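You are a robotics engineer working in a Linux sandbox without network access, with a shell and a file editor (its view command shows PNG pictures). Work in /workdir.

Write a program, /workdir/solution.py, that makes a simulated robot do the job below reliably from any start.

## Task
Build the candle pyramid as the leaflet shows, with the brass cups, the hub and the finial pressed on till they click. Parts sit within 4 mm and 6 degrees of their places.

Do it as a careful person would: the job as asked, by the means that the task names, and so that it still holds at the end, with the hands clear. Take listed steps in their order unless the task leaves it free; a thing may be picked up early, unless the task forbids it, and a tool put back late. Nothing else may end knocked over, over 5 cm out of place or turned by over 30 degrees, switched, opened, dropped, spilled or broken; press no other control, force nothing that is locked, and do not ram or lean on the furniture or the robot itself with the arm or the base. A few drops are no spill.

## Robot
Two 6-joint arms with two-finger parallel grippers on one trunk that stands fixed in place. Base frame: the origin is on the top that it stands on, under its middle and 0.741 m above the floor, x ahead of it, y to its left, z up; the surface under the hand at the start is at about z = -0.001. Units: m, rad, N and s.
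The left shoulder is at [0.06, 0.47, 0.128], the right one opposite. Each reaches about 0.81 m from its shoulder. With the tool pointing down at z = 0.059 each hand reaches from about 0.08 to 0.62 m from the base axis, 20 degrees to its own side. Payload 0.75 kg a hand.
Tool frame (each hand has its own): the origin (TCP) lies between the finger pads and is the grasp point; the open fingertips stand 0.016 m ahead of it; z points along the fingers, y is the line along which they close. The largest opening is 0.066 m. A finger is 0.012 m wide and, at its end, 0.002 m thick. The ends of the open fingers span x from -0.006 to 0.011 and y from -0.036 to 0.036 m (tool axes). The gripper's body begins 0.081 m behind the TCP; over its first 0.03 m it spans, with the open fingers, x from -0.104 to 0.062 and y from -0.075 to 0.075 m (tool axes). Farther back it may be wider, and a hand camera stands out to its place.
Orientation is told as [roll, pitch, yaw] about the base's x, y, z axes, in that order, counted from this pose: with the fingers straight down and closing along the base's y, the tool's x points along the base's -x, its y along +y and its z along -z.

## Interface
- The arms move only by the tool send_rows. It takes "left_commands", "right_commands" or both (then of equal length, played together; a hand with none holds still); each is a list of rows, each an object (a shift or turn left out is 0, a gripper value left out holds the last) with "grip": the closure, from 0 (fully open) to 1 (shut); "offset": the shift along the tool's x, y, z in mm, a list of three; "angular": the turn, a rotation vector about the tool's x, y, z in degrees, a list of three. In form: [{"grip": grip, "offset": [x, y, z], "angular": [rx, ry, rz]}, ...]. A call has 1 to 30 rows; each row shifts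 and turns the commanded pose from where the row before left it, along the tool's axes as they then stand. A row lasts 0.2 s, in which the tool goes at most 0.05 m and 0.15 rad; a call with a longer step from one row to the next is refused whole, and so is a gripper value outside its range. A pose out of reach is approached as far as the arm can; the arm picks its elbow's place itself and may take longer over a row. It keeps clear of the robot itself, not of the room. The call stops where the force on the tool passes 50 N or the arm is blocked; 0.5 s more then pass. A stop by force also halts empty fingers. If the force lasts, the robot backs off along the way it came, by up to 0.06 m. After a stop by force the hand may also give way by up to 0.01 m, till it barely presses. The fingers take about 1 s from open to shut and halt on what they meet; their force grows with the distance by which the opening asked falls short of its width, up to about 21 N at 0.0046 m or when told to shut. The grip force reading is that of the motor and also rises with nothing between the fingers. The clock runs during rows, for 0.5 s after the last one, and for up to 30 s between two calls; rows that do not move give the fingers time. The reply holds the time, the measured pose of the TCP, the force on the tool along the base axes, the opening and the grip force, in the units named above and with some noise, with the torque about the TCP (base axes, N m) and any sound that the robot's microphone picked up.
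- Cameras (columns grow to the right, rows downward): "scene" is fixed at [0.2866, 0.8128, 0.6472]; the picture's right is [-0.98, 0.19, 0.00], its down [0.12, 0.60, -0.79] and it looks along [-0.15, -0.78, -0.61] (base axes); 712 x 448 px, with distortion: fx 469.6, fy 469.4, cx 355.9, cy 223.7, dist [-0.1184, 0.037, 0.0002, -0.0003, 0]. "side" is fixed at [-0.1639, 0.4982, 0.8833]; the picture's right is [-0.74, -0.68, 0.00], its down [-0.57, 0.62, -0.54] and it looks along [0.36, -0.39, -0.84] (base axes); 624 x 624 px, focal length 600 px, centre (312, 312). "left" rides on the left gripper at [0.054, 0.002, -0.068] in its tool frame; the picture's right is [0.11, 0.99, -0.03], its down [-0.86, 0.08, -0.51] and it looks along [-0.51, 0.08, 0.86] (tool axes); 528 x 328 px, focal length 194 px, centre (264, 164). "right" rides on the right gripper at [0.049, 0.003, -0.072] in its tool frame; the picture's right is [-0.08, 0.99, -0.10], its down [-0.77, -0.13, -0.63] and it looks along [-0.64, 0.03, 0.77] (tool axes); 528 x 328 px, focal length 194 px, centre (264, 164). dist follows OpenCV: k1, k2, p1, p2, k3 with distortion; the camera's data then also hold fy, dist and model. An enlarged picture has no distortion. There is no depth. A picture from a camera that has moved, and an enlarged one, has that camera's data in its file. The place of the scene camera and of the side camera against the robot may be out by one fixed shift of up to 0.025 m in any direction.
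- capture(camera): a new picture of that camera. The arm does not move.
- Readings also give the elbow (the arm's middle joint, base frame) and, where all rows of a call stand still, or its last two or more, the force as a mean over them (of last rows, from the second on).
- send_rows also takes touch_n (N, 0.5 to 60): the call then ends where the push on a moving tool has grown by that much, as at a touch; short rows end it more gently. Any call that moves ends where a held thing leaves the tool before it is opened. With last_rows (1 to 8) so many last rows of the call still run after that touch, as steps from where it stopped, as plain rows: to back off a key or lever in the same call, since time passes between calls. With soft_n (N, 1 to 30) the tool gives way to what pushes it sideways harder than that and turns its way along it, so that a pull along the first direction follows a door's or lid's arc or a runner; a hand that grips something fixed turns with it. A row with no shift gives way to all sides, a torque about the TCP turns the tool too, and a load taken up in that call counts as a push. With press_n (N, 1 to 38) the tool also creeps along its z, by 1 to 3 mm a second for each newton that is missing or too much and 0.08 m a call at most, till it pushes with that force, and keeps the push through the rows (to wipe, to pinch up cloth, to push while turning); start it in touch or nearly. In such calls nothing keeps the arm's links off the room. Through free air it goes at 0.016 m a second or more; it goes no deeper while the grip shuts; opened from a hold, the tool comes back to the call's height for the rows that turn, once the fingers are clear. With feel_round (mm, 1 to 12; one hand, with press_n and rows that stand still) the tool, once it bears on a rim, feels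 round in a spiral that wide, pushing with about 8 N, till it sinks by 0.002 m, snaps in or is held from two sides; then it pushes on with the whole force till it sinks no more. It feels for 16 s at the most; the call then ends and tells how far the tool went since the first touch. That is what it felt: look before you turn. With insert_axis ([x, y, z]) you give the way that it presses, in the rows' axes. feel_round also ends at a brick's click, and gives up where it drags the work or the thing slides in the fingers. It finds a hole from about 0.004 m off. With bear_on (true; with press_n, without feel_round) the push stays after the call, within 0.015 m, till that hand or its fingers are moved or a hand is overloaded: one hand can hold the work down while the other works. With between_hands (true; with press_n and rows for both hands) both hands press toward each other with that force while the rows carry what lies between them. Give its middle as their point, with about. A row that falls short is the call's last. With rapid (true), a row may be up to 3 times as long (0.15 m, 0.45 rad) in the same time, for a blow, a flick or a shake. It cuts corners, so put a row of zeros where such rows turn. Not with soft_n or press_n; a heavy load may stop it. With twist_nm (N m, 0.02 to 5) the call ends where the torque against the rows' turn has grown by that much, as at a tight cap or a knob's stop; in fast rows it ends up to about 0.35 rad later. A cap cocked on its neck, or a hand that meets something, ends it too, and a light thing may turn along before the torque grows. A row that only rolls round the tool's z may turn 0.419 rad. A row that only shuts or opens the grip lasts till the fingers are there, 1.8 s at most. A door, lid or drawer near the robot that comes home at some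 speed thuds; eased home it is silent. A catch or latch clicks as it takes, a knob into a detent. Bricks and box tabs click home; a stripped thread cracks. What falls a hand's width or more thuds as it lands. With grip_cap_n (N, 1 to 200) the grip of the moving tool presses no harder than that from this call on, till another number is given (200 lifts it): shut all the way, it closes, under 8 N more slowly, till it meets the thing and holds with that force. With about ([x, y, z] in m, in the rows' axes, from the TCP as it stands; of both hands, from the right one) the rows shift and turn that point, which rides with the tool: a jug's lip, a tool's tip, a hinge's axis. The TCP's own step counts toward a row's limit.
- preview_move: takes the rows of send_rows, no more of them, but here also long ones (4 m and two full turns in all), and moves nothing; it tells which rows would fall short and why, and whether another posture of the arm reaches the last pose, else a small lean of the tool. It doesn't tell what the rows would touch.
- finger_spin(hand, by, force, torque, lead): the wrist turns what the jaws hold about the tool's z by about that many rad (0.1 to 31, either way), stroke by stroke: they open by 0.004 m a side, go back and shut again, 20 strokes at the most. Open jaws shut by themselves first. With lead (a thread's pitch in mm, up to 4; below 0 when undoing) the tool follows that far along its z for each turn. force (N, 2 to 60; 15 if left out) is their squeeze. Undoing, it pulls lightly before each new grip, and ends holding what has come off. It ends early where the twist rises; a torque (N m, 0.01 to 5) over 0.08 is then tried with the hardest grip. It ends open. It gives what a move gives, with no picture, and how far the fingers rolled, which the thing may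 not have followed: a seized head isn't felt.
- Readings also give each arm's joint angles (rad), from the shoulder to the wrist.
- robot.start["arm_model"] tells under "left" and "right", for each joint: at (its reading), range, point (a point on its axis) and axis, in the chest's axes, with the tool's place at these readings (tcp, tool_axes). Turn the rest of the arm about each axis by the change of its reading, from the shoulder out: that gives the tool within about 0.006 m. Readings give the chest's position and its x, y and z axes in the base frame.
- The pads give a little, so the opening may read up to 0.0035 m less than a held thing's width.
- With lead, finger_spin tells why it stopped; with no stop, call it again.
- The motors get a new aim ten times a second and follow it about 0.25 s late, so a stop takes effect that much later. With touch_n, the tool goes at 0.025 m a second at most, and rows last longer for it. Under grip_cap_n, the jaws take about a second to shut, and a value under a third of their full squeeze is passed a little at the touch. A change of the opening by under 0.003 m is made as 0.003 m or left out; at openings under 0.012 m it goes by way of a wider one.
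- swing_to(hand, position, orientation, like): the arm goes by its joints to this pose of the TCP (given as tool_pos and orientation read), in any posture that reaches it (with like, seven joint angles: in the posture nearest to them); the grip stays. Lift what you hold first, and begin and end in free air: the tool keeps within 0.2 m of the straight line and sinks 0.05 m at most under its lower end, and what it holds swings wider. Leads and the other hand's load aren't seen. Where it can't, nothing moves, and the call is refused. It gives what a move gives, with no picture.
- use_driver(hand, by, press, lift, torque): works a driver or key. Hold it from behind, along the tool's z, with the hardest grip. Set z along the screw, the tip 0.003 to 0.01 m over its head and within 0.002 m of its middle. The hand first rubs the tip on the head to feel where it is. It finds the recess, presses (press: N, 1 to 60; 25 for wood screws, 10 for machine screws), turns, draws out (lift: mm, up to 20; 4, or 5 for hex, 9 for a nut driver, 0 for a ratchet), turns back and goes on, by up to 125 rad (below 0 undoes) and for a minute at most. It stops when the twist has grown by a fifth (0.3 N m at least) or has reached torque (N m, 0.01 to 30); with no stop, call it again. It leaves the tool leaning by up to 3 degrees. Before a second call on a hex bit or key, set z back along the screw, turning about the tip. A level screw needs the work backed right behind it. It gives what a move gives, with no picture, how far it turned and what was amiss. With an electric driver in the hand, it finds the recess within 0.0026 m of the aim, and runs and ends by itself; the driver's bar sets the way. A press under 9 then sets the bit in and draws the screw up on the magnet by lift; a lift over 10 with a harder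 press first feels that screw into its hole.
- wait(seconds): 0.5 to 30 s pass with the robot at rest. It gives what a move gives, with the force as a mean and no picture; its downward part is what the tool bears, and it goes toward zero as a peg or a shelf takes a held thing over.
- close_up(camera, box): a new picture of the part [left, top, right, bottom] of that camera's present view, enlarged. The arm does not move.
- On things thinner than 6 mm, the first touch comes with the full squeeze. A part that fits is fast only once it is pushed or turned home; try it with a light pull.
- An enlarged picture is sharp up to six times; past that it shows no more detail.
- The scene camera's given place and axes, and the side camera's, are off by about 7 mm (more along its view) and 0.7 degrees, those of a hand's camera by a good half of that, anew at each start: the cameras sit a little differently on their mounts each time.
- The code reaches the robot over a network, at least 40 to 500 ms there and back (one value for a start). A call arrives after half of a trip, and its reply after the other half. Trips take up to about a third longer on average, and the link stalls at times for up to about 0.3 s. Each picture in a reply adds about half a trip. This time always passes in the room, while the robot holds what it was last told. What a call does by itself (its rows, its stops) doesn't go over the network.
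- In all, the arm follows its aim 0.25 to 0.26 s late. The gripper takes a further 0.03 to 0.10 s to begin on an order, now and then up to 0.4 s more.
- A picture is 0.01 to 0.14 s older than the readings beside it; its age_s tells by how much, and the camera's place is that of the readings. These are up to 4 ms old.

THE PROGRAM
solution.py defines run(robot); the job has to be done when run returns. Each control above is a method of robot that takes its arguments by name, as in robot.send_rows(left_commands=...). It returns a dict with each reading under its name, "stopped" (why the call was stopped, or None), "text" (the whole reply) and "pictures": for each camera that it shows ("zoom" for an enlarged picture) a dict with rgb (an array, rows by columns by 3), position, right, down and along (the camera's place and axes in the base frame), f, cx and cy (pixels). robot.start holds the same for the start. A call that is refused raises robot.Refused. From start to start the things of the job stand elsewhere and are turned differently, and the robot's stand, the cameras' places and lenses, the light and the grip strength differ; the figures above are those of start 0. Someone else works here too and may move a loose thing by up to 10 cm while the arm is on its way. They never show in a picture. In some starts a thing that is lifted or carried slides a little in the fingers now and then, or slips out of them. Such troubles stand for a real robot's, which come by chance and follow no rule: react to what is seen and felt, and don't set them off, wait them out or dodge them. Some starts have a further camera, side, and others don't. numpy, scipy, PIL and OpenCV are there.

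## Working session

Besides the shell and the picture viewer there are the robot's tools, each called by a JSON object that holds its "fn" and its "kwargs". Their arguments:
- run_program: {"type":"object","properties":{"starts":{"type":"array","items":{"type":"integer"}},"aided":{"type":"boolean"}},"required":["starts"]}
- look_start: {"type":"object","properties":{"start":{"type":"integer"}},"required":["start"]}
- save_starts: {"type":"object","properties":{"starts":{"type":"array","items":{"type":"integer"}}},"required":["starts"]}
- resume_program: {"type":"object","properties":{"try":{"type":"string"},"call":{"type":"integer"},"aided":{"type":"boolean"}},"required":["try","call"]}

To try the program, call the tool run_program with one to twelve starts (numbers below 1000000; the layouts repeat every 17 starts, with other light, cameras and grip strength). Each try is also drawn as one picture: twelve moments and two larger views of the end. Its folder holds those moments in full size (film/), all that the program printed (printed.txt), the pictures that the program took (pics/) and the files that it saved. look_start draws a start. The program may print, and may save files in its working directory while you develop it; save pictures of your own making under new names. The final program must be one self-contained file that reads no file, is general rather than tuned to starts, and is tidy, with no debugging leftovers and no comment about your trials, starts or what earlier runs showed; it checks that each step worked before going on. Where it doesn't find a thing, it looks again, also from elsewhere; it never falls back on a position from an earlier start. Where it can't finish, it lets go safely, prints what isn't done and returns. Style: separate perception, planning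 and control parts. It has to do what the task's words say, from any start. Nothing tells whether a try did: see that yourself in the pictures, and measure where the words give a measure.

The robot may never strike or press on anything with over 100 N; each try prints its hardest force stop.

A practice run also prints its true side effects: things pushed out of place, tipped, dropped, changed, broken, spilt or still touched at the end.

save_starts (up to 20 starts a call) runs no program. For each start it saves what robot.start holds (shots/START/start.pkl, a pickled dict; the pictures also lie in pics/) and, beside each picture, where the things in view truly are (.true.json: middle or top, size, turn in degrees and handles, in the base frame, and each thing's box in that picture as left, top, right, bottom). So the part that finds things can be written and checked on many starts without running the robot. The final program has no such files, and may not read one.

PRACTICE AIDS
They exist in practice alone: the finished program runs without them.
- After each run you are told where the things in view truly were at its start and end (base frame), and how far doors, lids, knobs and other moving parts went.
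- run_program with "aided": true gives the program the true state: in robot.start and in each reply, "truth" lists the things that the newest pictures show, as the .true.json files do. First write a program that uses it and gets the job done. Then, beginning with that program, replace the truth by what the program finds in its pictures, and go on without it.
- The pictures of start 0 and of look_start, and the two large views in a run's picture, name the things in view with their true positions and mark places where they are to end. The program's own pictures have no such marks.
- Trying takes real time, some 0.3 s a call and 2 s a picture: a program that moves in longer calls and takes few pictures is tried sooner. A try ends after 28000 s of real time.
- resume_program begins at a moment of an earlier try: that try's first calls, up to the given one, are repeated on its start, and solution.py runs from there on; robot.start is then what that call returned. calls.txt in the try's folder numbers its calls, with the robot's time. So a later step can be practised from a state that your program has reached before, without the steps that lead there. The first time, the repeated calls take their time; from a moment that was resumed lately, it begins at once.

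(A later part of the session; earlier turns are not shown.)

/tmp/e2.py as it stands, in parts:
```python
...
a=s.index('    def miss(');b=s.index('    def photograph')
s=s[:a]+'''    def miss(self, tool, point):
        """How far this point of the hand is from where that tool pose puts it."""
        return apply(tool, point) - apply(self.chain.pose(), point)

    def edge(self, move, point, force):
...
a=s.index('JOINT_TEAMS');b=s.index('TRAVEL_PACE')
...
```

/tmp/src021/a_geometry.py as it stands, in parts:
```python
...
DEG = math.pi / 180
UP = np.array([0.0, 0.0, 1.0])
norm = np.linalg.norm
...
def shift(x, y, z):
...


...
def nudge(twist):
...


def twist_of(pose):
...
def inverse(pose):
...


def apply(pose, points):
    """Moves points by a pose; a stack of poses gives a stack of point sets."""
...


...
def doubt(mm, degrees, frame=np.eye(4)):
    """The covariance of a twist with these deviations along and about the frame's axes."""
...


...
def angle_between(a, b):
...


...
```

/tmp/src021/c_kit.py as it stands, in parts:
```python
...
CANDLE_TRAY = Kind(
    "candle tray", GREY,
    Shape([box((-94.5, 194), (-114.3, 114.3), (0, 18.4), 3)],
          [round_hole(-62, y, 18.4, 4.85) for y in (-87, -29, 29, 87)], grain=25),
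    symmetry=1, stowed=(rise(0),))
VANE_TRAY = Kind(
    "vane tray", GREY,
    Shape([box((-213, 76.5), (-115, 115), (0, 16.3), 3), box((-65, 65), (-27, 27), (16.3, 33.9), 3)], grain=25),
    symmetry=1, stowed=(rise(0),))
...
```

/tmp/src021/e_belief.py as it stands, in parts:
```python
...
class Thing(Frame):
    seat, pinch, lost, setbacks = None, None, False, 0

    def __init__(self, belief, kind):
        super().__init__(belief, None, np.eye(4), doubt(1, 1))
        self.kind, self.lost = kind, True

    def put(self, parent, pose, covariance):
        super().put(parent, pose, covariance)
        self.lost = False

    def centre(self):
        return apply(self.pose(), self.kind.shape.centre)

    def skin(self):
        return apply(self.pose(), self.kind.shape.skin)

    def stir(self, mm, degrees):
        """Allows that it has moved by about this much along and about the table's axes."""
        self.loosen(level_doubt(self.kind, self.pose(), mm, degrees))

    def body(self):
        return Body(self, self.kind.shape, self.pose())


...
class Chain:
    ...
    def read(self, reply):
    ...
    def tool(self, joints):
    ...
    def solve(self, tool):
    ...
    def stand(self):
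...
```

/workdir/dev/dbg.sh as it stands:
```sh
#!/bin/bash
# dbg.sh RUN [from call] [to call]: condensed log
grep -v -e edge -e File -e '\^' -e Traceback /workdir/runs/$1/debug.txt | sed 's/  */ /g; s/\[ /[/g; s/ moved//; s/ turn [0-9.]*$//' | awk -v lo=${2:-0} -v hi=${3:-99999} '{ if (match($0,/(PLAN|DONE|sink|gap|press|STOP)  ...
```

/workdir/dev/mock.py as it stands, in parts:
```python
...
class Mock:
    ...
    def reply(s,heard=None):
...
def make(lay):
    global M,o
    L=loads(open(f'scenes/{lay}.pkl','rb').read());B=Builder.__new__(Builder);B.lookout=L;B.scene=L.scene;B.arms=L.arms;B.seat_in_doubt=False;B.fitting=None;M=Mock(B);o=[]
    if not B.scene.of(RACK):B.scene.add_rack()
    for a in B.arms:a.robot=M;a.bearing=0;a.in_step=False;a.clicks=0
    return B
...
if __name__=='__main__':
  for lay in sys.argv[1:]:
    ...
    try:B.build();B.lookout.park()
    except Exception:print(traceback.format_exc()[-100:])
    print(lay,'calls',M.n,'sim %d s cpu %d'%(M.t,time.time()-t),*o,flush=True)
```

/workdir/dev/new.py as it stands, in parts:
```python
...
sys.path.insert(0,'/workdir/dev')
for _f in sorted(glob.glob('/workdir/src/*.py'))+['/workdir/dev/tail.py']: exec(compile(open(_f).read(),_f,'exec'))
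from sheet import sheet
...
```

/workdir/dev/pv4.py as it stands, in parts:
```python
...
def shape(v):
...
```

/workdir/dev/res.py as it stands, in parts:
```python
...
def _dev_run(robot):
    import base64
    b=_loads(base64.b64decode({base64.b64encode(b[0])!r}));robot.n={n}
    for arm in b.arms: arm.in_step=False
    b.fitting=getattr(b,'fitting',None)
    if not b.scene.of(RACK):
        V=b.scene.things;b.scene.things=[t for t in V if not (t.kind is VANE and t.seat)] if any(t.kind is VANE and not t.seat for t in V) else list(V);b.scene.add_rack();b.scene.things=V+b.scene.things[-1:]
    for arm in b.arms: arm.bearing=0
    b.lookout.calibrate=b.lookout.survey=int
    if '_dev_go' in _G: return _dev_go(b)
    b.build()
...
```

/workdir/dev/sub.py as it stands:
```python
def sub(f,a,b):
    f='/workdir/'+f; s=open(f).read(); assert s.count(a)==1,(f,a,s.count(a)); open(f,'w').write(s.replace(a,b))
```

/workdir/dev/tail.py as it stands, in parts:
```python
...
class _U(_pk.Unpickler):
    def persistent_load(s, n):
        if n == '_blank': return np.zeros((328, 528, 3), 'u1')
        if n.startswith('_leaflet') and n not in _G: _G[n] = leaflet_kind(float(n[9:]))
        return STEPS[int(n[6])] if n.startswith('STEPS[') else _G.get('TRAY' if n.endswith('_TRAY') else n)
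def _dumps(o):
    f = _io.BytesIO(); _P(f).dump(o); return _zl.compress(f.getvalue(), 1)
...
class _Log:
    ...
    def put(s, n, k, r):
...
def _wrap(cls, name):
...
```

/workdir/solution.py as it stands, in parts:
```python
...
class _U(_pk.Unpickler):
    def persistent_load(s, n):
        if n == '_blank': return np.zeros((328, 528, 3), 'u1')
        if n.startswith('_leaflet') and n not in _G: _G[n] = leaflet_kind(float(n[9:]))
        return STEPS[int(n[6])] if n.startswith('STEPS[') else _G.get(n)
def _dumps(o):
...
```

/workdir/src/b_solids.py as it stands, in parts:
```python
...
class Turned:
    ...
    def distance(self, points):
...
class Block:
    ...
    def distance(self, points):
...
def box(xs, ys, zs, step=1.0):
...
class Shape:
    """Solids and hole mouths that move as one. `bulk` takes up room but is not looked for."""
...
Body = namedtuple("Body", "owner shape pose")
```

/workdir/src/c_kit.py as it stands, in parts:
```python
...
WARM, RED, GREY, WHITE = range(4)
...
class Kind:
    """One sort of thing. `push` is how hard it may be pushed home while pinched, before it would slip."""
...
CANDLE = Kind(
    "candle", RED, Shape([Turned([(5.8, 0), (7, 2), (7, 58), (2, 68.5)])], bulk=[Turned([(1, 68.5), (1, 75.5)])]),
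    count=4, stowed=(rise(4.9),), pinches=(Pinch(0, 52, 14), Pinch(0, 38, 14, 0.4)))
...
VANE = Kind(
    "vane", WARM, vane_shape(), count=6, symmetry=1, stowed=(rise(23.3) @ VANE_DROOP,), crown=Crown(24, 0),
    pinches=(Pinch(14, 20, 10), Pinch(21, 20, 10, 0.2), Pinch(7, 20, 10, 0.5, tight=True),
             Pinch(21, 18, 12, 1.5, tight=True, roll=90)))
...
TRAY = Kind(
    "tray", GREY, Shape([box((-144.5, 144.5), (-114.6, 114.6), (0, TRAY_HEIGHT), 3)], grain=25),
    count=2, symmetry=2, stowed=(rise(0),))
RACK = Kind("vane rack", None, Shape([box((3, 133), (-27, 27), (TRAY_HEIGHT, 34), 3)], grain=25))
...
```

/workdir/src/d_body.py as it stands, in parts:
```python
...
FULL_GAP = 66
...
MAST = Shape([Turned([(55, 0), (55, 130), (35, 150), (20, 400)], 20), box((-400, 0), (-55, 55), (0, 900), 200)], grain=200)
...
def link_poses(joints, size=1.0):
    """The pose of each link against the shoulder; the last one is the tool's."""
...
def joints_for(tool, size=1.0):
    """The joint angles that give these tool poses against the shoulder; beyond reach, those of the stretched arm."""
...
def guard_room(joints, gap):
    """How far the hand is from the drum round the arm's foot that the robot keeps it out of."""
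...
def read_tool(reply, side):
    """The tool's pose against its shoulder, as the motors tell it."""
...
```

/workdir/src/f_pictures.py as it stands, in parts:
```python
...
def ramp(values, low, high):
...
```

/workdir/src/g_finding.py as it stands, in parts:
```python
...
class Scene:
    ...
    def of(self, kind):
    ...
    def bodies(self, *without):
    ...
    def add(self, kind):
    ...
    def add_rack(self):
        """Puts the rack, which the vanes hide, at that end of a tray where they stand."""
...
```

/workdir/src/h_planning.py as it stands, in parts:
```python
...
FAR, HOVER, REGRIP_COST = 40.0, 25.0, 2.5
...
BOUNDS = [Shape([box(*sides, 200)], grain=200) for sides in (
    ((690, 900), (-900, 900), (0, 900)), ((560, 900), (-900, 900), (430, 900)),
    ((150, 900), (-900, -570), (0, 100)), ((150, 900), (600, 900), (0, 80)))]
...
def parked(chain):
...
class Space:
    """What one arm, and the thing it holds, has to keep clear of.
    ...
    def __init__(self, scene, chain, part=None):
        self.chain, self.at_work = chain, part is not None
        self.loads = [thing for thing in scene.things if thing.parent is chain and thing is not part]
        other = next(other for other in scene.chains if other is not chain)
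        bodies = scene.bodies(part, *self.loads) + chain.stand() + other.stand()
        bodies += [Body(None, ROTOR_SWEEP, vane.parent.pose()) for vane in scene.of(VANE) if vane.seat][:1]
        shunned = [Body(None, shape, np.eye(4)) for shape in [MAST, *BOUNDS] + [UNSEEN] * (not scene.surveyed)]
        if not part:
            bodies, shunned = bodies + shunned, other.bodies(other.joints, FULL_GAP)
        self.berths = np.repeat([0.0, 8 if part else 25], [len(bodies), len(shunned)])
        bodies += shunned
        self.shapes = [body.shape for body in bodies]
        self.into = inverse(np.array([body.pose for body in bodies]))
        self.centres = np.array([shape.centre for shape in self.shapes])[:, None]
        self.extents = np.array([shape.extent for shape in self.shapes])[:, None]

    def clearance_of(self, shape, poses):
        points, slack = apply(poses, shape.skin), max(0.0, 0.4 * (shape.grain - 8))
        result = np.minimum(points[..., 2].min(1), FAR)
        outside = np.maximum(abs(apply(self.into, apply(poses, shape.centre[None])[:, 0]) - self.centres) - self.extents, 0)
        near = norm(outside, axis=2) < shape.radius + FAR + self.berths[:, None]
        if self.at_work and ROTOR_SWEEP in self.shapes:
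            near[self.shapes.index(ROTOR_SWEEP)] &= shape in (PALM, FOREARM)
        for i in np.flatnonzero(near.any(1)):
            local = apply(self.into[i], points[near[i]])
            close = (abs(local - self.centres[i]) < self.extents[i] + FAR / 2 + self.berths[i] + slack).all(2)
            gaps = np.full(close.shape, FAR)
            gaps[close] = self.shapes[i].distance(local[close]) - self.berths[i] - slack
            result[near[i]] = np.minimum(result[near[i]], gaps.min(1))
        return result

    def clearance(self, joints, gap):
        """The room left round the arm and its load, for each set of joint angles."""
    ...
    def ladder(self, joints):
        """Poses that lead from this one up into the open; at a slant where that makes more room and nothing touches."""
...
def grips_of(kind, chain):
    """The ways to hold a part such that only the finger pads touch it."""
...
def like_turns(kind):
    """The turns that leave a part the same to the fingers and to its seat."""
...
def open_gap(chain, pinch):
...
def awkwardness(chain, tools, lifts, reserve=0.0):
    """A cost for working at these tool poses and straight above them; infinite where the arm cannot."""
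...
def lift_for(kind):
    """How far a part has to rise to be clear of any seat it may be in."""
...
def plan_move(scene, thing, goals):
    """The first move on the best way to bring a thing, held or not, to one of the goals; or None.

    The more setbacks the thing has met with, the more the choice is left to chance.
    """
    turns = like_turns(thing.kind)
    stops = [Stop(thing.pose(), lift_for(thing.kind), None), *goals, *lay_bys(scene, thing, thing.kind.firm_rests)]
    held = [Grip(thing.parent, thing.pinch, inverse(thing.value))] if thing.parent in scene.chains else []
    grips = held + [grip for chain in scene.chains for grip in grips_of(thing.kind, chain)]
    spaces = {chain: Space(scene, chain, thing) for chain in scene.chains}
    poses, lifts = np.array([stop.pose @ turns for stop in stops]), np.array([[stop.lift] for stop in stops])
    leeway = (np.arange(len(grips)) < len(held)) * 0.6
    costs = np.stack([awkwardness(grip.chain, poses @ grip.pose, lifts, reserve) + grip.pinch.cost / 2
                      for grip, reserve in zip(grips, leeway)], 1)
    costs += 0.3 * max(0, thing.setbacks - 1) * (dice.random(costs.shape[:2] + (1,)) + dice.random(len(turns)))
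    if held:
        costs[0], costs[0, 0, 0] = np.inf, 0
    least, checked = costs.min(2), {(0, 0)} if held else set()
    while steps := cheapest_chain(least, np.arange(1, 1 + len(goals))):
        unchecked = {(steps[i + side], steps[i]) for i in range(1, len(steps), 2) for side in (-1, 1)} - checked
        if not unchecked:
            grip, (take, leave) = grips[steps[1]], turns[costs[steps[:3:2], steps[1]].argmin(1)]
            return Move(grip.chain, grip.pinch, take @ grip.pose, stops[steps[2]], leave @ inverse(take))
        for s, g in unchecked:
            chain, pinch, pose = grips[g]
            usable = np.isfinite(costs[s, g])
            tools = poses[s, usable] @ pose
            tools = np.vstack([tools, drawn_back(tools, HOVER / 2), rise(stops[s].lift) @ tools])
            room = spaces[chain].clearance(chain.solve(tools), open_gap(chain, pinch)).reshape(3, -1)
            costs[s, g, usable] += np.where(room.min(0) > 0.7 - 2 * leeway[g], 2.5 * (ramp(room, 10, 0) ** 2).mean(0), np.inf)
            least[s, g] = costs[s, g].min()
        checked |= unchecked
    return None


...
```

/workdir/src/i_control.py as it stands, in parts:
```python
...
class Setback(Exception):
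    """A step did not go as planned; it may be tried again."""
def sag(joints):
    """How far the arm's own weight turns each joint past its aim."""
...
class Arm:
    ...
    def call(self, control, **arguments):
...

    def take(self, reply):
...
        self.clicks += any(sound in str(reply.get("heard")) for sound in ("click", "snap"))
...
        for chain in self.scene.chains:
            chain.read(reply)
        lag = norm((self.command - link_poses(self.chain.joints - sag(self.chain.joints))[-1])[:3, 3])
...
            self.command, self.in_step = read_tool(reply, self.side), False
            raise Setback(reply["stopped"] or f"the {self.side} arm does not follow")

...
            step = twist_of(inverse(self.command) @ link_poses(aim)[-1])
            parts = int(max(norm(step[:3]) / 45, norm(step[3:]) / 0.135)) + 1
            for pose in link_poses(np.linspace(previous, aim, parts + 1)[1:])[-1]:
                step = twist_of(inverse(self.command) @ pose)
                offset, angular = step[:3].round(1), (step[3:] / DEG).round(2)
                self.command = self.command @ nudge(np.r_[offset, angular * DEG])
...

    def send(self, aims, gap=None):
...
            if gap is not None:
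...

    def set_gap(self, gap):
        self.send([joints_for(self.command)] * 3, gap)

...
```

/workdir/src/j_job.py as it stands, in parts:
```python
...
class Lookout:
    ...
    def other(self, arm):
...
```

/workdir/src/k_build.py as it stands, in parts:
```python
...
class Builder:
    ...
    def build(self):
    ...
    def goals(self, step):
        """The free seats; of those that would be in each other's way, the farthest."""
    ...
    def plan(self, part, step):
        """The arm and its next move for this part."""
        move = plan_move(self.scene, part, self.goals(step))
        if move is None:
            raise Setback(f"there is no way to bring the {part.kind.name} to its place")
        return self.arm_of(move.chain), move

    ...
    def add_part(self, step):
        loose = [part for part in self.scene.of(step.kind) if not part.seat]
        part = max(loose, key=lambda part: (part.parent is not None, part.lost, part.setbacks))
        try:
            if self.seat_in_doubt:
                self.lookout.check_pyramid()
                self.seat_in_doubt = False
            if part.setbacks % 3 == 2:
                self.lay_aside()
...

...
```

```bash
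cd /workdir/dev && python - <<'E'
from sub import sub
f='src/i_control.py'
s=open('/workdir/'+f).read()
def between(a,b): return s[s.index(a):s.index(b)]
sub(f,between('    def take(','    def set_gap'),'''    def take(self, reply):
        force = reply[f"{self.side}_contact_force"]
        self.clicks += any(sound in str(reply.get("heard")) for sound in ("click", "snap"))
        self.bearing = force[2]
        for chain in self.scene.chains:
            chain.read(reply)
        lag = norm((self.command - link_poses(self.chain.joints - sag(self.chain.joints))[-1])[:3, 3])
        if reply["stopped"] or "out of reach" in reply["text"] or lag > 25 + 3 * norm(force):
            self.command, self.in_step = read_tool(reply, self.side), False
            raise Setback(reply["stopped"] or f"the {self.side} arm does not follow")

    def rows(self, aims):
        """The rows that command these joint angles, one for each unless the step is too long for one."""
        for previous, aim in zip([joints_for(self.command), *aims], aims):
            step = twist_of(inverse(self.command) @ link_poses(aim)[-1])
            parts = int(max(norm(step[:3]) / 45, norm(step[3:]) / 0.135)) + 1
            for pose in link_poses(np.linspace(previous, aim, parts + 1)[1:])[-1]:
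                step = twist_of(inverse(self.command) @ pose)
                offset, angular = step[:3].round(1), (step[3:] / DEG).round(2)
                self.command = self.command @ nudge(np.r_[offset, angular * DEG])
                yield {"offset": offset.tolist(), "angular": angular.tolist()}

    def send(self, aims, gap=None):
        rows = self.rows(aims)
        while batch := list(itertools.islice(rows, 30)):
            if gap is not None:
                batch[0]["grip"] = float(np.clip(1 - gap / FULL_GAP, 0, 1))
            self.take(self.call("send_rows", **{f"{self.side}_commands": batch}))

''')
sub('dev/mock.py',"print(traceback.format_exc()[-900:])","print(traceback.format_exc()[-100:])")
sub('dev/mock.py',"if __name__=='__main__':","new.print=lambda *a:o.append('!'+a[0][17:40].replace(' ','_'))\nif __name__=='__main__':")
E
cat > why.py <<'E'
"""why.py SCENE...: which loose parts cannot be picked, and the best clearances"""
from mock import *
for lay in sys.argv[1:]:
    B=make(lay);S=B.scene
    for t in S.things:
        if not t.kind.pinches or t.kind in(VANE,CANDLE):continue
        best=[]
        for c in S.chains:
            sp=Space(S,c,t)
            for g in grips_of(t.kind,c):
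                T=t.pose()@like_turns(t.kind)@g.pose;ok=np.isfinite(awkwardness(c,T,lift_for(t.kind),1));T=T[ok]
                if not len(T):continue
                J=c.solve(T);gap=open_gap(c,g.pinch);r=sp.clearance(J,gap);gr=guard_room(J,gap);a=awkwardness(c,T,lift_for(t.kind))
                best+=[(round(min(r[i],10) - 5*np.isinf(a[i]),1),round(gr[i]),c.side[0],round(angle_between(T[i,:3,2],-UP)/DEG),bool(np.isfinite(a[i])),J[i].round(2).tolist()) for i in range(len(T))]
        best.sort(reverse=True)
        if not best or best[0][0]<4: print(lay,t.kind.name,(t.centre()/c.size).round(),round(angle_between(t.pose()[:3,2],UP)/DEG),sum(b[0]>.7 and b[4] for b in best),[(float(b[0]),*b[1:]) for b in best[:1]])
E
(python why.py 0 1 2 3 4 5 6 7 8 > /tmp/w.txt &); python why.py 21 23 25 26 27 28 30 31 32 33; sleep 3; cat /tmp/w.txt
```

```text
21 beam [ 172. -102.    3.] 1 0 [(0.1, 193, 'r', 1, True, [1.25, 0.26, 1.99, 0.0, 0.89, -0.5])]
21 cup [222. 367.  11.] 5 10 [(2.8, 3, 'l', 25, True, [-0.92, -0.51, 2.84, 0.6, 0.58, -1.43])]
21 cup [248. 445.  12.] 6 0 [(0.7, 23, 'l', 4, True, [-0.16, -0.37, 2.66, 0.03, 0.75, 2.66])]
23 finial [ 193. -299.    7.] 87 48 [(3.4, 45, 'r', 3, True, [0.96, -0.11, 2.51, -0.11, 0.8, -0.32])]
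23 cup [154. 251.  13.] 4 28 [(1.5, 52, 'l', 4, True, [-1.12, -0.13, 2.45, -0.05, 0.8, -1.59])]
23 cup [141. 327.  10.] 45 0 [(-4.2, 3, 'l', 5, True, [-1.0, -0.34, 2.68, -0.06, 0.82, -0.85])]
26 cup [260. 383.  11.] 1 0 [(0.5, 41, 'l', 1, True, [-0.38, -0.19, 2.53, -0.06, 0.8, -0.38])]
26 cup [242. 246.  12.] 5 0 [(0.6, 103, 'l', 5, True, [-0.87, -0.03, 2.34, -0.04, 0.75, -0.09])]
28 finial [ 130. -322.    9.] 89 57 [(3.4, 4, 'r', 11, True, [1.0, -0.23, 2.64, 0.15, 0.9, -2.66])]
28 cup [185. 179.  11.] 107 0 [(0.6, 106, 'l', 27, True, [-1.49, 0.14, 2.28, 0.6, 0.87, 1.1])]
30 hub [ 239. -236.   16.] 179 4 [(1.1, 122, 'r', 1, True, [0.91, 0.04, 2.23, 0.03, 0.87, 0.1])]
30 finial [ 121. -303.    8.] 87 21 [(3.8, 4, 'r', 3, True, [1.21, -0.33, 2.68, 0.07, 0.72, -0.43])]
31 beam [ 109. -185.   21.] 1 6 [(2.1, 93, 'r', 1, True, [1.35, -0.03, 2.35, 0.12, 0.82, -0.2])]
32 beam [ 129. -286.    5.] 1 12 [(1.6, 14, 'r', 1, True, [1.08, -0.28, 2.65, 0.05, 0.84, 2.39])]
33 cup [132. 321.  13.] 5 6 [(1.5, 4, 'l', 6, True, [-1.23, -0.41, 2.69, 0.15, 0.89, -1.87])]
0 beam [ 205. -159.    5.] 2 12 [(1.1, 166, 'r', 2, True, [1.14, 0.19, 2.09, -0.04, 0.86, -0.36])]
0 finial [ 254. -315.    8.] 87 52 [(3.8, 76, 'r', 3, True, [0.63, -0.05, 2.4, 0.05, 0.84, 0.51])]
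0 cup [148. 234.  13.] 6 4 [(1.1, 68, 'l', 4, True, [-1.24, -0.12, 2.4, 0.02, 0.81, -1.58])]
1 beam [ 130. -144.    5.] 0 6 [(1.8, 139, 'r', 0, True, [1.34, 0.12, 2.19, -0.0, 0.82, -0.18])]
1 finial [ 118. -314.    9.] 87 61 [(3.4, 5, 'r', 17, True, [1.55, -0.23, 2.63, -0.33, 0.9, 2.31])]
1 cup [152. 188.  10.] 45 0 [(-3.1, 104, 'l', 5, True, [-1.35, 0.0, 2.3, 0.12, 0.77, 1.93])]
2 finial [ 124. -107.    7.] 88 80 [(3.4, 392, 'l', 2, True, [-1.48, 0.99, 0.69, 0.05, 1.44, -1.08])]
3 beam [  46. -130.    5.] 0 4 [(1.7, 149, 'r', 0, True, [1.57, 0.19, 2.11, 0.01, 0.85, -1.64])]
3 cup [176. 236.  13.] 2 71 [(2.5, 68, 'l', 2, True, [-1.03, -0.08, 2.38, -0.15, 0.92, 2.34])]
4 hub [ 294. -171.   32.] 0 0 [(-0.8, 153, 'r', 60, True, [1.39, 0.37, 2.2, -1.29, 1.11, 2.55])]
4 beam [ 172. -102.    4.] 1 4 [(0.8, 192, 'r', 1, True, [1.25, 0.25, 2.0, -0.01, 0.88, -0.49])]
4 cup [222. 367.  11.] 1 33 [(3.5, 7, 'l', 20, True, [-0.86, -0.47, 2.79, 0.46, 0.62, -1.24])]
4 cup [247. 445.  11.] 1 22 [(1.0, 28, 'l', 1, True, [-0.13, -0.31, 2.61, 0.0, 0.82, -2.53])]
5 cup [171. 223.  13.] 1 67 [(2.9, 80, 'l', 1, True, [-1.14, -0.06, 2.34, -0.02, 0.87, 2.03])]
6 cup [153. 251.  12.] 2 66 [(2.6, 57, 'l', 2, True, [-1.23, -0.14, 2.46, 0.09, 0.79, 2.13])]
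6 cup [141. 327.  10.] 45 0 [(-3.2, 5, 'l', 5, True, [-1.02, -0.33, 2.67, -0.05, 0.84, -0.83])]
7 finial [  49. -314.    9.] 84 6 [(2.6, 5, 'r', 24, True, [1.23, -0.11, 2.57, 0.36, 0.99, 0.52])]
7 cup [166. 220.  10.] 45 0 [(-4.3, 89, 'l', 5, True, [-1.14, -0.01, 2.33, -0.05, 0.85, -0.77])]
8 cup [189. 316.  11.] 108 0 [(-7.2, -5, 'l', 28, True, [-1.4, -0.26, 2.79, 0.71, 0.68, 1.13])]
```

```bash
cd /workdir/dev && python - <<'E'
from sub import sub
sub('dev/why.py',"[(float(b[0]),*b[1:]) for b in best[:1]])","[(float(b[0]),*b[1:4],limit(S,t,b)) for b in best[:1]])")
sub('dev/why.py',"J[i].round(2).tolist())","J[i].tolist(),gap,g.pinch[:3])")
sub('dev/why.py',"for lay in sys.argv[1:]:",'''def limit(S,t,b):
    c=S.chains[b[2]=='r'];o=[]
    for i,(_,sh,p) in enumerate(c.bodies(np.array(b[5]),b[6])[:3]):
        P=apply(p,sh.skin);o+=[(round(float(P[:,2].min()),1),'table',i)]+[(round(float(s.distance(apply(inverse(q),P)).min()),1),w.kind.name if w else 'stand',i) for w,s,q in S.bodies(t)+c.stand()]
    return b[7],[x for x in sorted(o)[:3:2]]
for lay in sys.argv[1:]:''')
sub('dev/why.py',"best[0][0]<4","best[0][0]<2")
E
(python why.py 0 1 4 6 7 8 > /tmp/w.txt &); python why.py 21 23 26 28 33; sleep 3; cat /tmp/w.txt
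```

```text
21 beam [ 172. -102.    3.] 1 0 [(0.1, 193, 'r', 1, ((-22, 8.5, 22), [(0.1, 'table', 0), (45.2, 'tray', 1)]))]
21 cup [248. 445.  12.] 6 0 [(0.7, 23, 'l', 4, ((0, 23.5, 19.7), [(0.7, 'tray', 0), (7.9, 'stand', 2)]))]
23 cup [154. 251.  13.] 4 28 [(1.5, 52, 'l', 4, ((0, 23.5, 19.7), [(1.5, 'tray', 1), (18.4, 'table', 1)]))]
23 cup [141. 327.  10.] 45 0 [(-4.2, 3, 'l', 5, ((0, 23.5, 19.7), [(-4.2, 'tray', 0), (12.5, 'table', 0)]))]
26 cup [260. 383.  11.] 1 0 [(0.5, 41, 'l', 1, ((0, 23.5, 19.7), [(0.5, 'tray', 0), (18.1, 'table', 0)]))]
26 cup [242. 246.  12.] 5 0 [(0.6, 103, 'l', 5, ((0, 23.5, 19.7), [(0.6, 'tray', 0), (17.5, 'table', 1)]))]
28 cup [185. 179.  11.] 107 0 [(0.6, 106, 'l', 27, ((0, 23.5, 19.7), [(0.6, 'table', 1), (4.4, 'tray', 1)]))]
33 cup [132. 321.  13.] 5 6 [(1.5, 4, 'l', 6, ((0, 23.5, 19.7), [(1.5, 'tray', 1), (17.7, 'table', 0)]))]
```

```bash
cd /workdir/dev && cat /tmp/w.txt; ./dbg.sh 021_start23 520 640 | grep -e PLAN -e Try -e gap -e finds -e ', [0-9]*\] q' | cut -c1-100 | head -24; echo;  ./dbg.sh 021_start25 520 720 | grep -e PLAN -e Try -e gap -e finds -e ', [0-9]*\] q' | cut -c1-100 | head -30
```

```text
0 beam [ 205. -159.    5.] 2 12 [(1.1, 166, 'r', 2, ((0, 8.5, 22), [(1.1, 'table', 0), (40.1, 'tray', 1)]))]
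0 cup [148. 234.  13.] 6 4 [(1.1, 68, 'l', 4, ((0, 23.5, 19.7), [(1.1, 'tray', 1), (18.7, 'table', 1)]))]
1 beam [ 130. -144.    5.] 0 6 [(1.8, 139, 'r', 0, ((-22, 8.5, 22), [(1.8, 'table', 0), (58.1, 'tray', 1)]))]
1 cup [152. 188.  10.] 45 0 [(-3.1, 104, 'l', 5, ((0, 23.5, 19.7), [(-3.1, 'tray', 0), (12.5, 'table', 0)]))]
4 hub [ 294. -171.   32.] 0 0 [(-0.8, 153, 'r', 60, ((0, 13, 54), [(-0.8, 'vane rack', 1), (1.4, 'tray', 0)]))]
4 beam [ 172. -102.    4.] 1 4 [(0.8, 192, 'r', 1, ((22, 8.5, 22), [(0.8, 'table', 0), (45.8, 'tray', 1)]))]
4 cup [247. 445.  11.] 1 22 [(1.0, 28, 'l', 1, ((0, 23.5, 19.7), [(1.0, 'tray', 0), (17.9, 'table', 0)]))]
6 cup [141. 327.  10.] 45 0 [(-3.2, 5, 'l', 5, ((0, 23.5, 19.7), [(-3.2, 'tray', 0), (13.0, 'table', 0)]))]
7 cup [166. 220.  10.] 45 0 [(-4.3, 89, 'l', 5, ((0, 23.5, 19.7), [(-4.3, 'tray', 0), (12.1, 'table', 0)]))]
8 cup [189. 316.  11.] 108 0 [(-7.2, -5, 'l', 28, ((0, 23.5, 19.7), [(-7.2, 'tray', 0), (1.0, 'table', 0)]))]
 gap 542 left nominal 18.4
 PLAN 544 cup left (0, 23) lean 22/30 seat [420. 125. 8.]
 see cup [573, 576] q=0.84 [-0.8 -0. 1.1] tilt 108.2
 PLAN 576 cup left (0, 23.5) lean 28/34 lay-by [205. 145. 2.]
 gap 589 left nominal 18.4
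 PLAN 591 cup left (0, 23.5) lean 27/35 lay-by [205. 145. 2.]
 see cup [602, 604] q=0.84 [-1.7 0. -2.1] tilt 44.6
 PLAN 604 cup left (0, 23) lean 24/20 seat [310. 98. 7.]
 gap 615 left nominal 18.4
 PLAN 617 cup left (0, 23) lean 24/20 seat [310. 98. 7.]
 see candle [642, 645] q=0.94 [0.8 -0.2 0.5] tilt 0.0

 PLAN 531 cup left (0, 23.5) lean 28/34 lay-by [155. 205. 2.]
Trying again, as the left arm finds no free way.
 see cup [538, 541] q=0.79 [0.2 -0.2 -0.1] tilt 108.8
 PLAN 541 cup left (0, 12.5) lean 38/24 lay-by [172. 212. 2.]
Trying again, as the left arm finds no free way.
 see cup [548, 551] q=0.81 [0.4 0.1 -0.2] tilt 108.8
 PLAN 551 cup left (0, 12.5) lean 38/24 lay-by [157. -12. 2.]
Trying again, as the left arm finds no free way.
 see cup [558, 561] q=0.77 [-0.2 -0.2 0.2] tilt 108.9
 PLAN 561 cup left (0, 12.5) lean 18/44 lay-by [172. 212. 2.]
 gap 609 left nominal 27.5
 PLAN 611 cup left (0, 12.5) lean 28/45 lay-by [405. 440. 2.]
 see cup [626, 629] q=0.82 [-0.3 0.1 -2.3] tilt 45.1
 PLAN 629 cup left (0, 23) lean 25/20 seat [300. 28. 8.]
 gap 643 left nominal 18.2
 PLAN 645 cup left (0, 23) lean 24/20 seat [300. 28. 8.]
 see candle [669, 672] q=0.94 [-0. -0.1 -0.4] tilt 0.0
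 PLAN 672 candle left (0, 52) lean 0/0 lay-by [150. -5. 0.]
 gap 684 left nominal 12.7
 PLAN 686 candle left (0, 52) lean 0/0 lay-by [150. -5. 0.]
 see candle [703, 706] q=0.93 [0.3 0.9 -0.5] tilt 0.1
 PLAN 706 candle right (0, 52) lean 0/1 seat [411. -85. 21.]
 gap 719 right nominal 12.7
```

```bash
cd /workdir/dev && ./dbg.sh 021_start23 300 545 | grep -e 'PLAN.*cup' -e Try -e 'cup.*, [0-9]*\] q' | cut -c1-100 | head -24; cat t6.py | head -20; python t6.py 021_start25 538 541 && cp ../view/t6.png /tmp/a.png; python t6.py 021_start23 573 576 && python -c "
import cv2,numpy as np
a,b=cv2.imread('/tmp/a.png'),cv2.imread('/workdir/view/t6.png');print(a.shape,b.shape);cv2.imwrite('/workdir/view/t6.png',np.vstack([a,b]))"
```

```text
 see cup [347, 351] q=0.87 [0.9 0.5 -0.3] tilt 0.1
 PLAN 351 cup left (0, 23) lean 29/30 seat [447. 16. 7.]
 PLAN 365 cup left (0, 23) lean 29/30 seat [447. 16. 7.]
 see cup [399, 403] q=0.92 [0.6 -0. -0.4] tilt 0.1
 PLAN 403 cup left (0, 23) lean 19/20 seat [338. -12. 7.]
 PLAN 415 cup left (0, 23) lean 19/19 seat [338. -12. 7.]
 see cup [466, 470] q=0.82 [-0.2 -0.3 0.3] tilt 45.0
 PLAN 470 cup left (0, 23) lean 5/39 seat [420. 125. 8.]
Trying again, as the left arm finds no free way.
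 see cup [478, 482] q=0.87 [0.1 0.1 0.1] tilt 45.0
 PLAN 482 cup left (0, 23) lean 5/39 seat [420. 125. 8.]
Trying again, as the left arm finds no free way.
 see cup [490, 494] q=0.74 [0. 0.1 0. ] tilt 44.9
 PLAN 494 cup left (0, 23) lean 16/29 seat [420. 125. 8.]
 PLAN 544 cup left (0, 23) lean 22/30 seat [420. 125. 8.]
from new import *
R=Run(sys.argv[1]);want=[int(x) for x in sys.argv[2:]];ims={}
for n,(S,th,P,q) in R.notes('observed',min(want),max(want)+12):
    for p in P:
        if p.n in want:
            R.fill(p);B=[Body(t,t.kind.shape,t.pose(p.posture)) for t in S.things if not t.lost]
            ims[p.n]=draw(p,B,B,1,'%s %s'%(p.chain.side,p.pose()[:3,3].round()))
sheet([ims[k] for k in sorted(ims)],'/workdir/view/t6.png',3,1)
(328, 1584, 3) (328, 1584, 3)
```

View /workdir/view/t6.png

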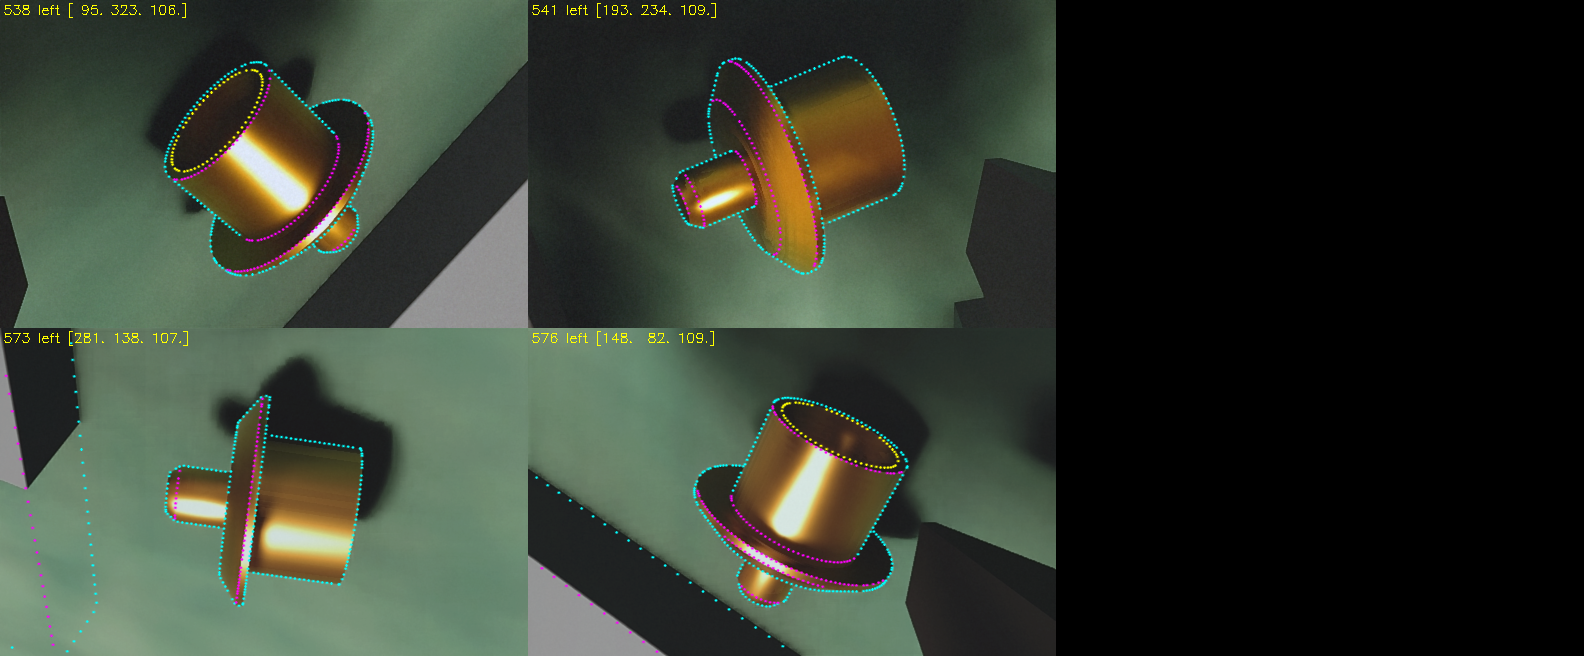

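```bash
grep -A3 "_TRAY = " /tmp/src021/c_kit.py | cut -c1-170
```

```text
CANDLE_TRAY = Kind(
    "candle tray", GREY,
    Shape([box((-94.5, 194), (-114.3, 114.3), (0, 18.4), 3)],
          [round_hole(-62, y, 18.4, 4.85) for y in (-87, -29, 29, 87)], grain=25),
--
VANE_TRAY = Kind(
    "vane tray", GREY,
    Shape([box((-213, 76.5), (-115, 115), (0, 16.3), 3), box((-65, 65), (-27, 27), (16.3, 33.9), 3)], grain=25),
    symmetry=1, stowed=(rise(0),))
```

```bash
cd /workdir/dev && python - <<'E'
from sub import sub
sub('dev/tail.py',"_G.get('TRAY' if n.endswith('_TRAY') else n)","_G.get(n)")
sub('dev/tail.py',"def _dumps(o):",'''CANDLE_TRAY, VANE_TRAY = (Kind('tray', GREY, Shape([box((x - 144.5, x + 144.5), (-115, 115), (0, 17.5), 3)], grain=25)) for x in (49.75, -68.25))
def _upgrade(S):
    for t in list(S.things):
        if t.kind in (CANDLE_TRAY, VANE_TRAY):
            old, k = t.pose(), t.kind; t.kind = TRAY; t.put(None, old @ shift(k.shape.centre[0], 0, 0), doubt(1, 1))
            if k is VANE_TRAY: S.add(RACK).put(t, t.pose(), doubt(1, 1))
def _dumps(o):''')
sub('dev/mock.py',"if not B.scene.of(RACK):B.scene.add_rack()","new._upgrade(B.scene)")
s=open('res.py').read();a=s.index("    if not b.scene.of(RACK)");b=s.index("    for arm in b.arms: arm.bearing");open('res.py','w').write(s[:a]+"    _upgrade(b.scene)\n"+s[b:])
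E
python why.py 0 1 2 3 4 5 6 7 8 > /tmp/w.txt & python why.py 21 23 25 26 27 28 30 31 32 33; wait; cat /tmp/w.txt
```

```text
21 beam [ 172. -102.    3.] 1 0 [(0.1, 193, 'r', 1, ((-22, 8.5, 22), [(0.1, 'table', 0), (1.3, 'tray', 1)]))]
30 hub [ 239. -236.   16.] 179 4 [(1.1, 122, 'r', 1, ((0, 11, 54), [(1.1, 'tray', 0), (11.3, 'beam', 0)]))]
32 beam [ 129. -286.    5.] 1 12 [(1.6, 14, 'r', 1, ((22, 8.5, 22), [(1.6, 'table', 0), (29.5, 'tray', 0)]))]
0 beam [ 205. -159.    5.] 2 12 [(1.1, 166, 'r', 2, ((0, 8.5, 22), [(1.1, 'table', 0), (4.8, 'tray', 1)]))]
0 finial [ 254. -315.    8.] 87 36 [(1.7, 58, 'r', 6, ((0, 23.5, 47), [(1.7, 'table', 1), (4.9, 'table', 0)]))]
1 beam [ 130. -144.    5.] 0 6 [(1.8, 139, 'r', 0, ((-22, 8.5, 22), [(1.8, 'table', 0), (5.0, 'tray', 1)]))]
3 beam [  46. -130.    5.] 0 4 [(1.7, 149, 'r', 0, ((22, 8.5, 22), [(1.7, 'table', 1), (37.5, 'tray', 0)]))]
4 beam [ 172. -102.    4.] 1 4 [(0.8, 192, 'r', 1, ((22, 8.5, 22), [(0.8, 'table', 0), (1.9, 'tray', 1)]))]
5 beam [ 252. -126.   24.] 1 12 [(1.8, 192, 'r', 1, ((22, 8.5, 22), [(1.8, 'tray', 1), (19.4, 'table', 1)]))]
7 finial [  49. -314.    9.] 84 5 [(1.4, 12, 'r', 15, ((0, 27.5, 18), [(1.4, 'table', 1), (9.6, 'tray', 0)]))]
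```

```bash
cd /workdir/dev && python - <<'E'
from sub import sub
f='src/h_planning.py'
sub(f,"self.chain, self.at_work = chain, part is not None\n","self.chain, self.at_work = chain, part is not None\n        self.table = np.clip(part.skin()[:, 2].min(), -4, 0) if part else 0\n")
sub(f,"result = np.minimum(points[..., 2].min(1), FAR)","result = np.minimum(points[..., 2].min(1) - self.table, FAR)")
sub(f,"The more setbacks the thing has met with, the more the choice is left to chance.","The more setbacks the thing has met with, the more is left to chance; if it is hemmed in, less room has to do.")
sub(f,"np.where(room.min(0) > 0.7 - 2 * leeway[g], 2.5 * (ramp(room, 10, 0) ** 2).mean(0), np.inf)","np.where(room.min(0) > needed - 2 * leeway[g], 2.5 * (ramp(room, 10, 0) ** 2).mean(0), np.inf)")
sub(f,"    leeway = (np.arange(len(grips)) < len(held)) * 0.6\n","    leeway, needed = (np.arange(len(grips)) < len(held)) * 0.6, 0.7 - 0.8 * min(thing.hemmed_in, 4)\n")
sub('src/e_belief.py',"seat, pinch, lost, setbacks = None, None, False, 0","seat, pinch, lost, setbacks, hemmed_in = None, None, False, 0, 0")
f='src/k_build.py'
sub(f,'''        if move is None:
            raise Setback(f"there is no way to bring''','''        if move is None:
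            part.hemmed_in += 1
            raise Setback(f"there is no way to bring''')
sub(f,"(part.parent is not None, part.lost, part.setbacks)","(part.parent is not None, part.lost, -part.hemmed_in, part.setbacks)")
E
timeout 570 python mock.py 0 1 2 3 4 5 6 7 8 > /tmp/w.txt & timeout 570 python mock.py 21 23 25 26 27 28 30 31 32 33; wait; cat /tmp/w.txt
```

```text
21 calls 1086 sim 2045 s cpu 23 turL pilL pilL beaL cupL [l9] cupL [r9] cupL [l10] cupL canL canL canL canL hubR vanR vanR vanR > vanL > vanL > vanL finR [l0] [l0]
23 calls 1040 sim 1958 s cpu 21 turL pilL pilL beaR cupL [l40] cupL [l20] cupL cupL [l19] canL canL canL canL hubR vanR vanR vanR > vanL > vanL > vanL finR [l10]
25 calls 1104 sim 2047 s cpu 27 turL pilL pilL beaR cupR [r20] cupL [l20] [l19] cupL [l20] > cupL > canR canL canL canL hubR [r0] vanR vanR vanR vanR vanR vanR > finR [r10]
26 calls 1127 sim 2186 s cpu 29 turL !the_left_arm_finds_no_f pilL pilL beaR cupL [r9] cupL [l10] cupL [l9] cupL [l9] canL canL canL canL hubR vanR vanR vanR > vanL > vanL > vanL finR [l0]
27 calls 1146 sim 2249 s cpu 23 turL pilL pilL beaR cupR [r20] cupL [l30] cupL cupL [l19] canR canL canL canL hubR [l9] vanR vanR vanR > vanL > vanL > vanL finR [l20]
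28 calls 1168 sim 2251 s cpu 30 turL pilL pilL beaR cupL [r29] cupL [l19] [l19] > cupL cupL [l19] canL canL canL canL hubR [l0] vanR vanR vanR vanR vanR > vanL > finR [l9] [l9]
30 calls 1056 sim 2021 s cpu 25 turL pilL pilL beaR cupL [r19] cupL [r19] cupL [l19] cupL canL canL canL canL > > hubR [l0] vanR vanR vanR vanR vanR vanR finR [l0]
31 calls 955 sim 1771 s cpu 24 turL pilL pilL beaR cupL [l19] cupL cupL cupL [l20] canL canL canL canL hubR [r10] vanR vanR vanR vanR vanR vanR finR [l0]
32 calls 1171 sim 2226 s cpu 28 turL pilL !the_left_arm_finds_no_f pilL > beaL cupR [r19] cupL [l20] cupL [l19] cupL canL canL canL canL hubR [l10] vanR vanR !the_right_arm_finds_no_ vanR > vanL > vanL > vanL finR [l9] [l10]
33 calls 1011 sim 1921 s cpu 22 turL pilL pilL beaR cupL [l29] cupL [r29] cupL [l19] cupL [l20] canL canL canL canL hubR vanR vanR vanR vanR vanR vanR > finR [r19]
0 calls 1180 sim 2182 s cpu 28 turL pilL pilL > beaL cupL [l20] [l20] cupL [l19] cupL [l20] cupL canL canL canL canL hubR [l0] [l0] vanR vanR > vanL vanR > vanL > vanL > finR [l9]
1 calls 1135 sim 2217 s cpu 25 turL pilL pilL beaR cupL [r29] cupL [l29] [l29] cupL cupL [l29] > canR canL canL canL hubR [l10] vanR vanR vanR vanR > vanL > vanL finR [l19]
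 raise Setback(f"the {arm.side} arm finds no free way")
new.Setback: the left arm finds no free way

2 calls 1007 sim 1949 s cpu 40 turL pilL pilL beaR cupL [r19] cupL [l29] cupL cupL [l29] canL canL canL canL hubR [l0] vanR vanR vanR vanR > vanL > !the_left_arm_finds_no_f !the_left_arm_finds_no_f !the_left_arm_finds_no_f !the_left_arm_finds_no_f !the_left_arm_finds_no_f !the_left_arm_finds_no_f !the_left_arm_finds_no_f !the_left_arm_finds_no_f !the_left_arm_finds_no_f
3 calls 1017 sim 1898 s cpu 23 turL pilL pilL beaR cupL [r20] [r20] [r20] cupL [l19] cupL [l20] cupL canL canL canL canL hubR [r0] vanR vanR vanR vanR vanR vanR finR [l10]
4 calls 1058 sim 1982 s cpu 24 turL pilL !the_left_arm_finds_no_f pilL beaL cupL [l9] cupL cupL cupL [l10] canL canL canL canL hubR vanR vanR > vanL > vanL > vanL > vanL finR [l0]
5 calls 1144 sim 2217 s cpu 29 turL pilL pilL > beaR cupL [l30] [l29] cupL [l19] cupL cupL [l29] canL canL canL canL hubR vanR vanR vanR > vanL > vanL > vanL finR [l0]
6 calls 1168 sim 2292 s cpu 27 turL pilL pilL beaR cupL [l40] cupL [l20] cupL [l20] cupL [l19] canL canL canL canL hubR vanR vanR > vanL > vanL > vanL > vanL finR [l9]
7 calls 1003 sim 1889 s cpu 30 turL pilL pilL beaR > cupR [r20] cupL [l19] cupL [l19] cupL canL canL canL canL hubR vanR vanR vanR vanR vanR vanR finR [l10]
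8 calls 1136 sim 2126 s cpu 31 turL pilL pilL beaR cupR cupL [l19] cupL [l20] > cupL [l19] [l19] > canR canL canL canL hubR [r0] vanR vanR vanR vanR vanR vanR > finR [r10] [r10]
```

```bash
cd /workdir/dev && cat > noway.py <<'E'
from mock import *
def limit(S,c,j):
    o=[];other=[x for x in S.chains if x is not c][0];L=[t for t in S.things if t.parent is c]
    mine=c.bodies(j,c.gap)[:4]+[Body(t,t.kind.shape,c.tool(j)@t.value) for t in L]
    for i,(_,sh,p) in enumerate(mine):
        P=apply(p,sh.skin);o+=[(round(float(P[:,2].min())),'table',i)]+[(round(float(s.distance(apply(inverse(q),P)).min())),(w.kind.name if isinstance(w,Thing) else w if isinstance(w,str) else 'arm') if w else 'stand',i) for w,s,q in S.bodies(*L)+c.stand()+other.bodies(other.joints,66)+[Body('mast',MAST,np.eye(4))]+[Body('bound',b,np.eye(4)) for b in BOUNDS]]
    return min(o+[(round(float(guard_room(j,c.gap))),'guard',0)])
seen=[0]
@new._wrap(Lookout,'go')
def _(f,s,arm,goals):
    try:return f(s,arm,goals)
    except Setback:
        seen[0]+=1
        if seen[0]<2:
            c=arm.chain;sp=Space(s.scene,c);print(' from',[x.name for x in traceback.extract_stack()[-5:-2]],len(goals))
            for j in (c.joints,*goals[:1]):
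                r,room=sp.ladder(j);print('  ',j.round(2),c.tool(j)[:3,3].round(),c.tool(r[-1])[:3,3].round(),np.round(room),limit(s.scene,c,j),limit(s.scene,c,r[-1]))
                P=np.linspace(r[-1],np.r_[parked(c)[:5],j[5]],30);cl=sp.clearance(P,c.gap);print('     to park',cl.min().round(),cl.argmin(),limit(s.scene,c,P[cl.argmin()]))
        raise
for lay in sys.argv[1:]:
    B=make(lay);B.lookout.calibrate=B.lookout.survey=int;seen[0]=0;print(lay)
    try:B.build()
    except Exception:pass
E
timeout 570 python noway.py 0 1 2 3 4 > /tmp/w.txt & timeout 570 python noway.py 21 23 25 26 27 28 30 31 32; wait; cat /tmp/w.txt
```

```text
21
23
25
26
 from ['_', 'pick', 'straddle'] 1
   [-0.26  0.68  0.89 -0.46  1.89  1.18] [530. 286. 166.] [530. 216. 179.] [19. 19. 17. 14. 10.  7.] (23, 'bound', 2) (18, 'bound', 3)
     to park -34.0 4 (-23, 'bound', 3)
   [-0.59  0.55  1.05 -0.03  1.72  0.2 ] [485. 217. 163.] [389. 211. 355.] [31. 16. 12. 40. 40. 14. 40. 40.] (31, 'pillar', 0) (58, 'bound', 2)
     to park 40.0 0 (58, 'bound', 2)
27
28
30
31
32
 from ['_', 'pick', 'straddle'] 1
   [-0.28  0.68  0.88  0.18  2.05  2.37] [523. 404. 163.] [530. 402. 187.] [40. 17. 15. 13.  9.  6.] (31, 'bound', 2) (17, 'bound', 3)
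     to park -29.0 4 (-19, 'bound', 3)
   [-0.23  0.19  1.57 -0.01  1.36  2.11] [487. 399. 164.] [446. 358. 393.] [30. 36. 40. 40. 40. 19. 12. 40.] (30, 'pillar', 0) (39, 'bound', 2)
     to park 40.0 0 (39, 'bound', 2)
0
1
2
 from ['_', 'pick', 'straddle'] 1
   [-2.34 -0.09  2.37  0.53  1.29 -1.97] [ -1. 251.  78.] [ -1. 251. 328.] [40. 40. 40. 40. 40. 40. 40. 40.] (46, 'guard', 0) (126, 'mast', 2)
     to park 40.0 0 (126, 'mast', 2)
   [-1.83  0.18  2.1   0.46  1.23 -1.26] [ 66. 169.  50.] [ 65. 168.  55.] [-53. -54.] (-24, 'arm', 2) (-25, 'arm', 2)
     to park -67.0 1 (-38, 'arm', 2)
3
4
 from ['_', 'pick', 'straddle'] 1
   [-0.38  0.74  0.77 -0.06  1.89  2.62] [556. 302. 150.] [563. 269. 159.] [16. 15. 13. 10.  8.] (24, 'bound', 2) (17, 'bound', 2)
     to park -40.0 8 (-36, 'bound', 2)
   [-0.51  0.31  1.42 -0.01  1.39  2.08] [487. 276. 164.] [461. 308. 393.] [32. 37. 40. 40. 40. 40. 40. 40.] (31, 'pillar', 0) (31, 'bound', 2)
     to park 40.0 0 (31, 'bound', 2)
```

```bash
cd /workdir/dev && python - <<'E'
from sub import sub
sub('dev/noway.py',"""@new._wrap(Lookout,'go')
def _(f,s,arm,goals):
    try:return f(s,arm,goals)
    except Setback:
""","""@new._wrap(Arm,'go')
def _(f,s,goal):
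    arm=s;goals=[goal]
    if f(s,goal):return True
    if 'face' not in [x.name for x in traceback.extract_stack()] or np.allclose(goal,parked(s.chain)):
""")
sub('dev/noway.py',"        raise\n","")
sub('dev/noway.py',"[-5:-2]","[-7:-2]")
E
timeout 570 python noway.py 0 1 2
```

```text
0
1
2
 from ['bring', 'inspect', 'close_looks', 'face', 'make_room'] 1
   [1.46 0.71 1.25 0.32 0.59 1.88] [ 76. 159.  50.] [ 75. 170.  81.] [ 6. 16.  7.] (15, 'mast', 2) (18, 'mast', 3)
     to park -17.0 5 (-4, 'vane', 2)
   [ 0.15 -0.41  1.72  0.07  1.88  0.14] [ 260. -400.  290.] [ 208. -409.  398.] [40. 40. 40. 40. 40. 40. 40. 40.] (175, 'bound', 1) (196, 'stand', 3)
     to park 40.0 0 (196, 'stand', 3)
```

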